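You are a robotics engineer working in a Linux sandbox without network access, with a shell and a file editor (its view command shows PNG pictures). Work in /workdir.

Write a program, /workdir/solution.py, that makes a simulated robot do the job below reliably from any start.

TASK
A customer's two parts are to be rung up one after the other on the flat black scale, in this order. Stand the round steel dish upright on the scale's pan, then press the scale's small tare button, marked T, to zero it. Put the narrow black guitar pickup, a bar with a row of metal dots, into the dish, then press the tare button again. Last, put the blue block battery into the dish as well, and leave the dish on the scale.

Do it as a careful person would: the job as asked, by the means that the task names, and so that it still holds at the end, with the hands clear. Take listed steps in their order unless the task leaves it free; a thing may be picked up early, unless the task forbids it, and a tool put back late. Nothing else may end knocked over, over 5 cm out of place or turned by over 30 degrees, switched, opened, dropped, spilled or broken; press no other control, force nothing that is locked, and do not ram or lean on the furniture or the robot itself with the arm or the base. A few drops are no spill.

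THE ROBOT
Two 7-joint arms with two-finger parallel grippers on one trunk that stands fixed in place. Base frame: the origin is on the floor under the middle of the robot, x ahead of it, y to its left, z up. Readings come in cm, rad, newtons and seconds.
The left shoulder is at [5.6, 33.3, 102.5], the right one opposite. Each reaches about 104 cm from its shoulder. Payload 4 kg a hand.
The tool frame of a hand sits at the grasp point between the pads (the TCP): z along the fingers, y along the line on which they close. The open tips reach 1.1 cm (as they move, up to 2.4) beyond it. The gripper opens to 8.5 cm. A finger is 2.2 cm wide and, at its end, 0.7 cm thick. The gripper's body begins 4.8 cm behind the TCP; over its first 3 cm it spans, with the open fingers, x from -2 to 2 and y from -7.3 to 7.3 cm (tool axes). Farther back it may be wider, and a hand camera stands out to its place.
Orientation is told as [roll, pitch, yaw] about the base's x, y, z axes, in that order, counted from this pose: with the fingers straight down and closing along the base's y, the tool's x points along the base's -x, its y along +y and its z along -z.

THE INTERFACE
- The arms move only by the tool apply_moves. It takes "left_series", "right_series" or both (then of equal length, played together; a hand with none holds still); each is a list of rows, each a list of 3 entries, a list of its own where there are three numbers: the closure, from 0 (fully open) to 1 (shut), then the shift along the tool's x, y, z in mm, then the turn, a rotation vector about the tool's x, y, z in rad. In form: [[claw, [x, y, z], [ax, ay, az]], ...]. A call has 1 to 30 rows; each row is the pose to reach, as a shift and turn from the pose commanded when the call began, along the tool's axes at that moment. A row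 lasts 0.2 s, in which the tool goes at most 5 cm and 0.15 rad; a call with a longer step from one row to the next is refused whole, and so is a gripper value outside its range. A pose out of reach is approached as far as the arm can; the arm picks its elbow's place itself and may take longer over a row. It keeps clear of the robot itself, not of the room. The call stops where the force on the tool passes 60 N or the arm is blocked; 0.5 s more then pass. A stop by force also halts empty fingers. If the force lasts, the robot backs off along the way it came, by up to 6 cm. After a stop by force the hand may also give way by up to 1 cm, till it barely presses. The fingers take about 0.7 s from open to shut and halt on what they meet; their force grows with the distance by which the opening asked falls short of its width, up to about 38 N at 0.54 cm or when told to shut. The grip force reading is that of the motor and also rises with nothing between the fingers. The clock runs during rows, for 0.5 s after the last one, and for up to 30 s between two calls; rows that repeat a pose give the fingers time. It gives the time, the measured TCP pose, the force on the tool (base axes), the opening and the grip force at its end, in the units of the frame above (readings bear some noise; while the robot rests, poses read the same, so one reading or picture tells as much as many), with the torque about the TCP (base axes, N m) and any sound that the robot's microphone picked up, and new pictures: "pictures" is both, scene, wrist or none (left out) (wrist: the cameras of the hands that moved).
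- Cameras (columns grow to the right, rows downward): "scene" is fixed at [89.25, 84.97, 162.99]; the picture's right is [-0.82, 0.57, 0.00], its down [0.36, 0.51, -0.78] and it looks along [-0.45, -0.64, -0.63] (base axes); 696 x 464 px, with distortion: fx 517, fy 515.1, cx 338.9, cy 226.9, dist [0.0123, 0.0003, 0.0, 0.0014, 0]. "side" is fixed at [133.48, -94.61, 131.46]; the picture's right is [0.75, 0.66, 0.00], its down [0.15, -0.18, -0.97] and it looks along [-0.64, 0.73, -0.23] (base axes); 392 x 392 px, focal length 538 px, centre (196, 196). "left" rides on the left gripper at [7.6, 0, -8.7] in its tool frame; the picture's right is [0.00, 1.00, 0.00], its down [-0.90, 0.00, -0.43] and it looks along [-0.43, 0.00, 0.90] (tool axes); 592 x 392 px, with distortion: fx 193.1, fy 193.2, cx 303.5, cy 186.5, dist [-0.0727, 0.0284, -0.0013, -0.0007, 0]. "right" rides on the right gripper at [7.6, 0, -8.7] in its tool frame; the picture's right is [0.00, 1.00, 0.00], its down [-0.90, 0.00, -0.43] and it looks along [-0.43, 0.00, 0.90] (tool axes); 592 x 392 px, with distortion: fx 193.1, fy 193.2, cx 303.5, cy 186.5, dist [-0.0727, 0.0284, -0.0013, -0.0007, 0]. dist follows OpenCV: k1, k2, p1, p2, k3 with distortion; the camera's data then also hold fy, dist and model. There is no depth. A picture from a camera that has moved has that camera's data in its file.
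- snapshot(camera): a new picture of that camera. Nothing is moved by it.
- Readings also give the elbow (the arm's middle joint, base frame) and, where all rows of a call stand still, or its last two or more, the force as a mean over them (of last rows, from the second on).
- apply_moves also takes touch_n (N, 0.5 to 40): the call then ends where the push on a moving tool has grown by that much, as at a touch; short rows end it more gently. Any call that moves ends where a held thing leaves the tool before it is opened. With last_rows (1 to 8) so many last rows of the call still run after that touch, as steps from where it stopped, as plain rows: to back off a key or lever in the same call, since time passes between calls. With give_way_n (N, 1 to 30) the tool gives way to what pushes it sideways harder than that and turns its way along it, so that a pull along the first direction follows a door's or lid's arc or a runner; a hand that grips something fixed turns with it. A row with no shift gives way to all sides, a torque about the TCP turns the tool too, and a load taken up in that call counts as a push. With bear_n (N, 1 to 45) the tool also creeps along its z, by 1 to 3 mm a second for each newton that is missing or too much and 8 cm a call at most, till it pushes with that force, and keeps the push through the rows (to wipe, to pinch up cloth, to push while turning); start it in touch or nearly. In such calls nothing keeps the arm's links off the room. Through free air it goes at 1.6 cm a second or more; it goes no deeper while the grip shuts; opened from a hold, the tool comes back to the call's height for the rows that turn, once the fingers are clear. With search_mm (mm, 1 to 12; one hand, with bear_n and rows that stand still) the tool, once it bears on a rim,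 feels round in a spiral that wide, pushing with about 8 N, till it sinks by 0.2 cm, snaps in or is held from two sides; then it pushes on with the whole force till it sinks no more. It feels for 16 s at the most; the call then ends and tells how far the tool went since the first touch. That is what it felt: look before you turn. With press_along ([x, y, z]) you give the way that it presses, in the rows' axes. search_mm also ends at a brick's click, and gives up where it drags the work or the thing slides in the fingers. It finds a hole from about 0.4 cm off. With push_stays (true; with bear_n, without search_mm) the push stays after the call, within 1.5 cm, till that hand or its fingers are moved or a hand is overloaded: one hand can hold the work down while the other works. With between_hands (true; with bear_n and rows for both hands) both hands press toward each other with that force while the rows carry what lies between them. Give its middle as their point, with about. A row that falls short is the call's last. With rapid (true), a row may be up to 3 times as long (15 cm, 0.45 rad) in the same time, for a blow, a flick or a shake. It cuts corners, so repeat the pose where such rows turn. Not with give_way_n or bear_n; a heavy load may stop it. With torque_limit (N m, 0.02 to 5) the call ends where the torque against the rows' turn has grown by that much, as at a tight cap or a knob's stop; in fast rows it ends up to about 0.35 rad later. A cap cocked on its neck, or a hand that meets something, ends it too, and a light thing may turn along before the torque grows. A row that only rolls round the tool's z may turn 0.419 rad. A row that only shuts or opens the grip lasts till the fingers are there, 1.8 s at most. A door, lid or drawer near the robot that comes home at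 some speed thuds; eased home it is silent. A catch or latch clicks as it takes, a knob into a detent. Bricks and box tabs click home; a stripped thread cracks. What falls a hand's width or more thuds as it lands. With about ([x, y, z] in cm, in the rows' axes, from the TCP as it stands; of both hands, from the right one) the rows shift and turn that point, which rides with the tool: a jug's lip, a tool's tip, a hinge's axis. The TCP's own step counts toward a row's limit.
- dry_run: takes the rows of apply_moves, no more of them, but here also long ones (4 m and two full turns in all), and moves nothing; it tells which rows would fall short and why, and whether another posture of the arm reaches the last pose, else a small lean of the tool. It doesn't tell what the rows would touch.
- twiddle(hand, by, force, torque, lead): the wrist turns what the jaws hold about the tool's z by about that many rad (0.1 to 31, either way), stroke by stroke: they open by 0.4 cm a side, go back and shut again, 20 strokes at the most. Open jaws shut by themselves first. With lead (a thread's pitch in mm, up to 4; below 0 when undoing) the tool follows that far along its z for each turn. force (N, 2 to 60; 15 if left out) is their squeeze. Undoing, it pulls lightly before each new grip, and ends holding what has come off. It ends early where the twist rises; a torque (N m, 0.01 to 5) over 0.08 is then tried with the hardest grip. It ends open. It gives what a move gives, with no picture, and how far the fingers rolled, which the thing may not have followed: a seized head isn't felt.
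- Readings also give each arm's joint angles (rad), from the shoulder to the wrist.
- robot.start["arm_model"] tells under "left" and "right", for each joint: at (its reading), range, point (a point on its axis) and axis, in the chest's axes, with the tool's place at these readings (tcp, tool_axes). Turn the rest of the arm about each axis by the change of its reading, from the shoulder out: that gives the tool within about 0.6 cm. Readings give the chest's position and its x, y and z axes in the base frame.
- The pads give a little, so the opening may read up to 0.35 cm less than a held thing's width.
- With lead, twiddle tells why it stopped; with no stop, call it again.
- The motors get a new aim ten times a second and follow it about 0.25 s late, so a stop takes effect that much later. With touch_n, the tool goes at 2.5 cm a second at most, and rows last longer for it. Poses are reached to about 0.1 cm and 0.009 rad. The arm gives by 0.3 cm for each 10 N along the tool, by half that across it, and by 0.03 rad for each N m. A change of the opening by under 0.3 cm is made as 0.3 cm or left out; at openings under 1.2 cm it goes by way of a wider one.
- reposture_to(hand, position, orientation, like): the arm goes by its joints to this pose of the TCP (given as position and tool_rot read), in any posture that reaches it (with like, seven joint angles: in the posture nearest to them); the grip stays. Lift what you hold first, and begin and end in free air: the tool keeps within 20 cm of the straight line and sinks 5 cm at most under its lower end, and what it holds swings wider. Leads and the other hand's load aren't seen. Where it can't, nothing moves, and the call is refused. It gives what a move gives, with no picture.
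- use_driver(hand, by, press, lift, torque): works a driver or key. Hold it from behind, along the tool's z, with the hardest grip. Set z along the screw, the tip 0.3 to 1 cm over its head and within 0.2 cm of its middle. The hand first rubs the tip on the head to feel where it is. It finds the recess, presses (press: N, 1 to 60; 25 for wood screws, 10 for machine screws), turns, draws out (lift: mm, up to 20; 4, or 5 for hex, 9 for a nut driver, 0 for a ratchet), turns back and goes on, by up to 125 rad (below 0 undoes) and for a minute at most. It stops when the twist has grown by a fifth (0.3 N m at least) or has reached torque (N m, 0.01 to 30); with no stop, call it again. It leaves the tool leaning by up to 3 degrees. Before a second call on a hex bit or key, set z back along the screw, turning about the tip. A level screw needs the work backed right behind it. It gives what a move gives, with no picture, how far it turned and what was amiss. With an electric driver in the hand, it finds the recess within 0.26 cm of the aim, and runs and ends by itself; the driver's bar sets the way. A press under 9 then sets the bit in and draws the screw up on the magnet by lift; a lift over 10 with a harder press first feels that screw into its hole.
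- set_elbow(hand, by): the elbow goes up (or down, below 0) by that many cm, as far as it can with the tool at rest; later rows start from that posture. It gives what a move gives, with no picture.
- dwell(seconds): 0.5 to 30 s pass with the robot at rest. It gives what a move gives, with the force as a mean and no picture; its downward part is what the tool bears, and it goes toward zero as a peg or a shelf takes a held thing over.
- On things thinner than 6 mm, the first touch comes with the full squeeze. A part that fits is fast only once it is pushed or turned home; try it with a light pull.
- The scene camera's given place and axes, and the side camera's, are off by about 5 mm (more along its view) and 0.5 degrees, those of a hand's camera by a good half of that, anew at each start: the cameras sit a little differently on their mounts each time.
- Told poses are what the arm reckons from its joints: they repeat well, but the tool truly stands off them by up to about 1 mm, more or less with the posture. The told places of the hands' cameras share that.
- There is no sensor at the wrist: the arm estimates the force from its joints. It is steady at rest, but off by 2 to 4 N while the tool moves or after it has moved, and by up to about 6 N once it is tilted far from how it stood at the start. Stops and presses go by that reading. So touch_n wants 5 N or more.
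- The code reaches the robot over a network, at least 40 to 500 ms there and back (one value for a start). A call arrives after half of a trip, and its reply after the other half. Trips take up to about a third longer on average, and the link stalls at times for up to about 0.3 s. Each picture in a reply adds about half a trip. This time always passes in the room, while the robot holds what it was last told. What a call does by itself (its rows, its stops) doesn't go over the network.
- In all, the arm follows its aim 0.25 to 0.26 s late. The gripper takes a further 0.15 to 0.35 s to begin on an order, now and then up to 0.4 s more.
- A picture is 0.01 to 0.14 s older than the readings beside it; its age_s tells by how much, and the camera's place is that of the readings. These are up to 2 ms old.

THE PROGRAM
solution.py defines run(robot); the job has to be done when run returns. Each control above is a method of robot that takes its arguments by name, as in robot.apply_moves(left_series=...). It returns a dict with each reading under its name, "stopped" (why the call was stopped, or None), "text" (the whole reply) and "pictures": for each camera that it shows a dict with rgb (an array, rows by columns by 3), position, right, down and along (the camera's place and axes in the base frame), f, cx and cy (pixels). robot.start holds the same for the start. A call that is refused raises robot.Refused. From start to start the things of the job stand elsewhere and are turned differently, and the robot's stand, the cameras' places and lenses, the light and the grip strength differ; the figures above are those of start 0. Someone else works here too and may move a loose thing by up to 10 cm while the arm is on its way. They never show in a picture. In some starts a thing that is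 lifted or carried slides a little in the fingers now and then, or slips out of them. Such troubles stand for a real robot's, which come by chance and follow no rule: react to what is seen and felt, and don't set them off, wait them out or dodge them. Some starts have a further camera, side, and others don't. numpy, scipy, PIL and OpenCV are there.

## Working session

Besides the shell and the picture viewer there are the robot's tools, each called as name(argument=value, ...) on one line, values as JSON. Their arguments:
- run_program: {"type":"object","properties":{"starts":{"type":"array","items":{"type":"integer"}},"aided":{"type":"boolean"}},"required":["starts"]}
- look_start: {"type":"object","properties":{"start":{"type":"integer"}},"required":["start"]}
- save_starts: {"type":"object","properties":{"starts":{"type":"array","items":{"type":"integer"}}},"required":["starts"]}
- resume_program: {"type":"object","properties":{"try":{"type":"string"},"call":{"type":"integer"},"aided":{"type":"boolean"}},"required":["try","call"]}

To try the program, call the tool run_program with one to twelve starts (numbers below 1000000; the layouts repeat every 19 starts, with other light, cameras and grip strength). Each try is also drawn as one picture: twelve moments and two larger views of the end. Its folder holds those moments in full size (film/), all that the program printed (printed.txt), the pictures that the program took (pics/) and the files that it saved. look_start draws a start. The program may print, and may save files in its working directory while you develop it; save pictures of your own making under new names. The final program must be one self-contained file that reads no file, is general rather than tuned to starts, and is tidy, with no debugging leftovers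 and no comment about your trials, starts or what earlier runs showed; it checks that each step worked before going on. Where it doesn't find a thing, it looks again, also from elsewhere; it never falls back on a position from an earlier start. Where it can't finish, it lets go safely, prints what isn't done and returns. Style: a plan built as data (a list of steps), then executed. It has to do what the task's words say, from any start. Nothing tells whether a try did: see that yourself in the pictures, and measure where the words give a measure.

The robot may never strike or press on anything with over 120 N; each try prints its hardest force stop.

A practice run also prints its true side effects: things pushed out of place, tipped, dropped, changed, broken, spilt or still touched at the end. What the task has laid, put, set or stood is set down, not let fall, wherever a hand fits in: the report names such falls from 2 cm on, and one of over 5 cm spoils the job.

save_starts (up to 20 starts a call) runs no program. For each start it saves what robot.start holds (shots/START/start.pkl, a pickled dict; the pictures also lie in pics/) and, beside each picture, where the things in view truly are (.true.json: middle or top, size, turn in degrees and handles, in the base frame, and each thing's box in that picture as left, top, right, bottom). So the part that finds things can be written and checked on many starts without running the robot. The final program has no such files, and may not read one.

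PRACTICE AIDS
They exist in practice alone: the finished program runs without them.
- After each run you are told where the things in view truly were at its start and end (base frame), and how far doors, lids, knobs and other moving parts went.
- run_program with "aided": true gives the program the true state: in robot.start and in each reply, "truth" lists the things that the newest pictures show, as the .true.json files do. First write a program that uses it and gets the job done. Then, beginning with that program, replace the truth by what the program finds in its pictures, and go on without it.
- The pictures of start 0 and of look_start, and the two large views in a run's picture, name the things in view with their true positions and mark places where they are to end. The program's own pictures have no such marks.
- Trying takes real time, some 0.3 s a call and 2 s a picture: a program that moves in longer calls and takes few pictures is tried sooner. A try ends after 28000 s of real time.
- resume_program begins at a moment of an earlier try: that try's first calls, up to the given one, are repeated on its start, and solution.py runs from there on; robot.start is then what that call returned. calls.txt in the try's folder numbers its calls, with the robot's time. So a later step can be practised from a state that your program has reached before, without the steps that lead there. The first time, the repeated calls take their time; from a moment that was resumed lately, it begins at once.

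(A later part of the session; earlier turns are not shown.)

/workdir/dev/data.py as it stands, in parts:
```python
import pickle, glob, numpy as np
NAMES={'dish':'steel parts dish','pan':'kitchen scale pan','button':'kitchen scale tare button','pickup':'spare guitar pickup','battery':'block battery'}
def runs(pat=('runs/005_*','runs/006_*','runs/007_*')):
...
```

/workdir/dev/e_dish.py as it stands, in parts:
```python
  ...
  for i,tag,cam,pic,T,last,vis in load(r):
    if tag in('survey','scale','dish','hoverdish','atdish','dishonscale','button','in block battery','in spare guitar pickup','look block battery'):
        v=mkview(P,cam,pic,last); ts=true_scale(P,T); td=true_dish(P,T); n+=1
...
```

```bash
cd /workdir && for r in runs/00[567]_*; do echo "== $r"; grep -E "^(HELD|EVENT)" $r/dbg.txt | sed -E "s/\{'name': '([a-z ]+)'.*'yaw': ([-0-9.]+), 'tilt': ([0-9.]+).*/\1 y\2 t\3/; s/stopped in row/row/" | cut -c1-110 | awk '{printf "%s | ", $0} END {print ""}' | sed -E 's/([0-9]\.[0-9]{2})[0-9]+/\1/g; s/steel parts //g; s/spare guitar //g; s/block //g; s/ +/ /g'; done
```

```text
== runs/005_start0

== runs/006_start1

== runs/006_start2

== runs/006_start3

== runs/006_start4

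== runs/006_start5

== runs/006_start6

== runs/006_start7

== runs/006_start8

== runs/006_start9

== runs/007_start10
HELD [ 7.03 1.15 -2.11] dish y28.0 t1 | HELD [ 6.27 -3.29 -2.06] dish y-8.0 t1 | EVENT moved at grasp [ 79.8 -27.5 90.9] [ 79. -18.2 90.9] | HELD0 [-0.42 -0.00 2.06] pickup y153.0 t0 | HELD [-0.42 -0.04 2.04 ] pickup y153.0 t0 | HELD [-0.54 -0.04 2.36 ] pickup y-154.0 t2 | HELD0 [-0.11 -0.00 1.28 ] battery y-55.0 t0 | HELD [-0.07 0.02 1.23] battery y-55.0 t0 | HELD [-0.08 -0.00 1.18] battery y25.0 t0 | 
== runs/007_start11
HELD [ 7.16 0.26 -2.08] dish y-139.0 t0 | HELD [ 6.46 -3.11 -1.94] dish y-167.0 t0 | HELD0 [-0.39 0.05 2.12] pickup y20.0 t1 | HELD [-0.42 -0.00 2.06] pickup y20.0 t1 | HELD [-0.41 -0.06 2.06 ] pickup y25.0 t0 | HELD0 [-0.13 -0.02 1.34] battery y-9.0 t0 | HELD [-0.03 0.07 1.27] battery y-9.0 t0 | HELD [-0.13 0.01 1.37] battery y25.0 t0 | 
== runs/007_start12
HELD [ 7.04 -1.45 -2.19] dish y6.0 t2 | HELD [ 6.04 -3.96 -1.98] dish y-17.0 t1 | HELD0 [-0.17 0.00 2.09] pickup y-84.0 t0 | HELD [-0.11 -0.00 2.04] pickup y-84.0 t1 | HELD [-0.12 -0.04 2.12] pickup y24.0 t1 | HELD0 [-0.10 -0.04 1.16] battery y177.0 t0 | HELD [-0.08 0.03 1.13] battery y177.0 t0 | HELD [-0.05 -0.02 1.13] battery y-156.0 t0 | 
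== runs/007_start13
EVENT moved at hover [64.3 44.9 92.2] [70.8 43.5 92.2] | HELD [ 7.14 0.85 -2. ] dish y3.0 t0 | HELD [ 6.37 -3.17 -1.97] dish y-30.0 t0 | HELD0 [-0.23 -0.02 2.05] pickup y-135.0 t0 | HELD [-0.24 -0.00 2.02] pickup y-135.0 t0 | HELD [-0.25 -0.09 2.22 ] pickup y-149.0 t1 | HELD0 [-0.20 0.02 1.32] battery y-139.0 t0 | HELD [-0.14 0.05 1.34] battery y-139.0 t1 | HELD [-0.11 0.03 1.22] battery y-149.0 t0 | 
== runs/007_start14
HELD [ 7.19 0.75 -2.02] dish y155.0 t1 | HELD [ 6.3 -3.51 -1.92] dish y120.0 t0 | HELD0 [-0.53 -0.00 2.04] pickup y-68.0 t0 | HELD [-0.51 0.04 2.03] pickup y-68.0 t0 | HELD [-0.49 -0.01 2.11] pickup y27.0 t0 | HELD0 [-0.10 0.06 1.26] battery y-149.0 t0 | HELD [-0.13 -0.03 1.19] battery y-149.0 t0 | HELD [-0.12 -0.02 1.16] battery y-152.0 t0 | 
== runs/007_start15
HELD [ 7.16 0.91 -2. ] dish y48.0 t0 | HELD [ 6.2 -3.67 -2.02] dish y11.0 t0 | EVENT moved at grasp [ 58.5 -33.5 90.9] [ 66.2 -29.5 90.9] | HELD0 [-0.14 -0.02 2.08] pickup y1.0 t0 | HELD [-2.32 -0.07 9.82] pickup y1.0 t0 | EVENT row 4 (right hand): the held thing left the tool; the commanded pose is now the measured one spare guita | HELD0 [-0.21 -0.05 2.15] pickup y1.0 t0 | HELD [-0.14 -0.01 2.18] pickup y1.0 t0 | HELD [-3.25 3.92 9.55 ] pickup y7.0 t0 | EVENT row 5 (right hand): the held thing left the tool; the commanded pose is now the measured one spare guita | HELD0 [-0.27 -0.01 2.05] pickup y7.0 t0 | HELD [-0.27 -0.01 2.05] pickup y7.0 t0 | HELD [-0.20 0.05 2.04] pickup y27.0 t0 | HELD0 [-0.03 -0.02 1.24] battery y-124.0 t0 | HELD [-0.05 -0.04 1.19] battery y-124.0 t0 | HELD [-0.03 -0.03 1.23] battery y-153.0 t0 | 
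== runs/007_start16
HELD [ 7.12 -0.81 -2.05] dish y92.0 t1 | HELD [ 6.23 -3.47 -1.99] dish y68.0 t0 | HELD0 [-0.24 0.04 2.13] pickup y-84.0 t0 | HELD [-0.27 -0.06 2.06] pickup y-84.0 t0 | HELD [-0.35 -0.06 2.37] pickup y27.0 t2 | HELD0 [-0.09 -0.04 1.26] battery y134.0 t0 | HELD [-0.12 -0.00 1.27] battery y134.0 t0 | HELD [-0.09 0.01 1.23] battery y-153.0 t0 | 
== runs/007_start17
EVENT moved at hover [54.8 13.3 92.2] [61.1 17.9 92.2] | HELD [ 7.06 -1.62 -1.84] dish y-3.0 t1 | HELD [ 6.25 -3.54 -1.88] dish y-20.0 t0 | HELD0 [-0.00 0.06 1.90] pickup y-18.0 t0 | HELD [0.00 0.06 1.93] pickup y-18.0 t0 | HELD [-0.06 0.00 1.89] pickup y26.0 t0 | HELD0 [ 0.01 -0.01 1.13] battery y20.0 t0 | HELD [ 0.01 -0.00 1.13] battery y20.0 t0 | HELD [0.01 0.08 1.03] battery y25.0 t0 | 
== runs/007_start18
HELD [ 6.73 2.5 -2.1 ] dish y-25.0 t1 | HELD [ 6.6 -2.72 -1.98] dish y-68.0 t0 | EVENT moved at hover [ 67. -20.2 90.9] [ 61.7 -20.3 90.9] | HELD0 [-0.28 0.04 1.91] pickup y91.0 t1 | HELD [-0.34 -0.00 1.91] pickup y91.0 t0 | HELD [-0.30 -0.03 1.90] pickup y31.0 t0 | HELD0 [-0.06 0.03 1.22] battery y15.0 t0 | HELD [-0.10 -0.00 1.20] battery y15.0 t0 | HELD [ 0.01 -0.05 1.06] battery y30.0 t0 | grep: runs/005_start0/dbg.txt: No such file or directory
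grep: runs/006_start1/dbg.txt: No such file or directory
grep: runs/006_start2/dbg.txt: No such file or directory
grep: runs/006_start3/dbg.txt: No such file or directory
grep: runs/006_start4/dbg.txt: No such file or directory
grep: runs/006_start5/dbg.txt: No such file or directory
grep: runs/006_start6/dbg.txt: No such file or directory
grep: runs/006_start7/dbg.txt: No such file or directory
grep: runs/006_start8/dbg.txt: No such file or directory
grep: runs/006_start9/dbg.txt: No such file or directory
```

```bash
cd /workdir && for r in runs/00[56]_*; do echo "== $r"; grep -E "^(HELD|EVENT)" $r/printed.txt | sed -E "s/\{'name': '([a-z ]+)'.*'yaw': ([-0-9.]+), 'tilt': ([0-9.]+).*/\1 y\2 t\3/; s/stopped in row/row/; s/; the commanded.*//" | grep -v "HELD0" | cut -c1-90 | awk '{printf "%s | ", $0} END {print ""}' | sed -E 's/([0-9]\.[0-9])[0-9]+/\1/g; s/steel parts //g; s/spare guitar //g; s/block //g; s/ +/ /g; s/HELD//g'; done
```

```text
== runs/005_start0
 [ 6.9 1.8 -1.9] dish y-169.0 t1 |  [ 6.4 -3.0 -1.9] dish y151.0 t1 | EVENT moved at grasp [ 71. -14.8 90.9] [ 66.6 -21.5 90.9] |  [-4.1 -3.7 9.1] pickup y-28.0 t180 | EVENT row 5 (right hand): the held thing left the tool |  [-0.3 -0.0 2.1] pickup y-28.0 t179 |  [-0.2 -0.1 2.1] pickup y30.0 t179 |  [-0.1 -0.1 1.2] battery y145.0 t0 |  [ 2.6 8.1 12.4 ] battery y-118.0 t90 | EVENT row 7 (right hand): the held thing left the tool |  [-2.1 -0.3 9.7] battery y-114.0 t90 | EVENT row 4 (right hand): the held thing left the tool |  [-0.2 -0.0 2.0] battery y-113.0 t90 |  [-0.3 -0.1 2.0] battery y-149.0 t90 | 
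== runs/006_start1
 [ 7.0 -1.0 -1.9] dish y-158.0 t1 |  [ 6.5 -3.0 -1.9] dish y-174.0 t0 |  [-0.1 -0.0 2.0] pickup y31.0 t1 |  [-0.2 0.0 2.1] pickup y28.0 t0 |  [-0.0 0.0 1.2] battery y114.0 t0 |  [-0.0 -0.0 1.2] battery y-153.0 t0 | 
== runs/006_start2
EVENT moved at hover [54.8 25.8 92.2] [58.3 19.1 92.2] |  [ 6.9 -2.0 -2.0] dish y5.0 t0 |  [ 6. -4.0 -1.8] dish y-12.0 t0 |  [-0.0 -0.0 1.9] pickup y45.0 t0 |  [ 0.0 -0.0 1.9] pickup y25.0 t0 |  [ 0.0 -0.0 1.0] battery y-39.0 t0 |  [-0.0 -0.1 1.0] battery y25.0 t0 | 
== runs/006_start3
 [ 7.0 -1.3 -2. ] dish y-34.0 t0 |  [ 6.3 -3.4 -1.9] dish y-52.0 t0 |  [-0.3 -0.0 2.1] pickup y7.0 t0 |  [-0.3 0.0 2.1] pickup y22.0 t0 |  [-0.1 0.0 1.2] battery y-7.0 t0 |  [-0.1 -0.0 1.2 ] battery y22.0 t0 | 
== runs/006_start4
 [ 7.0 1.5 -1.9] dish y-95.0 t0 |  [ 6.3 -3.4 -1.9] dish y-135.0 t0 |  [-0.2 0.0 2.1] pickup y-163.0 t0 |  [-0.2 0.0 2.0] pickup y-153.0 t0 |  [-0.1 -0.0 1.1] battery y-78.0 t0 |  [-0.0 0.0 1.1] battery y-153.0 t0 | 
== runs/006_start5
 [ 7.1 -0.2 -2.1 ] dish y131.0 t1 |  [ 6.3 -3.5 -1.9] dish y105.0 t0 |  [-0.1 -0.0 2.0] pickup y-69.0 t1 |  [-0.1 0.0 1.9] pickup y23.0 t0 |  [-0.2 0.0 1.4] battery y-64.0 t1 |  [-0.1 0.0 1.2] battery y23.0 t1 | 
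== runs/006_start6
EVENT moved at hover [64.6 30. 92.2] [70. 22.8 92.2] |  [ 7.1 -1.3 -2.2] dish y-172.0 t3 |  [ 6.4 -3.5 -2.3] dish y170.0 t3 |  [-0.4 -0.0 2.1] pickup y-69.0 t0 |  [-0.4 -0.0 2.1] pickup y27.0 t0 |  [-0.1 -0.0 1.2 ] battery y166.0 t0 |  [-0.2 -0.1 1.2] battery y-152.0 t0 | 
== runs/006_start7
 [ 7.2 -0.0 -2.3] dish y161.0 t3 |  [ 6.1 -3.8 -2.3] dish y133.0 t3 |  [0.0 0.0 1.9] pickup y-159.0 t0 |  [0.0 0.0 1.8] pickup y-155.0 t0 |  [-0.0 0.0 1.1] battery y-154.0 t0 |  [0.0 0.0 1.1] battery y-155.0 t1 | 
== runs/006_start8
 [ 6.8 2.0 -2.0] dish y-25.0 t1 |  [ 6.8 -2.7 -2.7] dish y-63.0 t1 | EVENT moved at grasp [ 56.8 -10.5 90.9] [ 57.5 -19.8 90.9] |  [-0.2 0.0 2.0] pickup y-134.0 t1 |  [-0.3 0.0 2.2] pickup y-149.0 t1 |  [-0.0 0.0 1.2] battery y-122.0 t0 |  [-0.0 -0.0 1.2] battery y-149.0 t0 | 
== runs/006_start9
 [ 7.1 0.6 -2.0] dish y25.0 t1 |  [ 6.2 -3.5 -1.9] dish y-9.0 t1 |  [-0.2 0.1 2.0] pickup y-5.0 t0 |  [-0.2 0.1 2.1 ] pickup y26.0 t0 |  [-0.0 0.1 1.1] battery y134.0 t0 |  [-0.2 0.1 1.1] battery y-153.0 t0 | 
```

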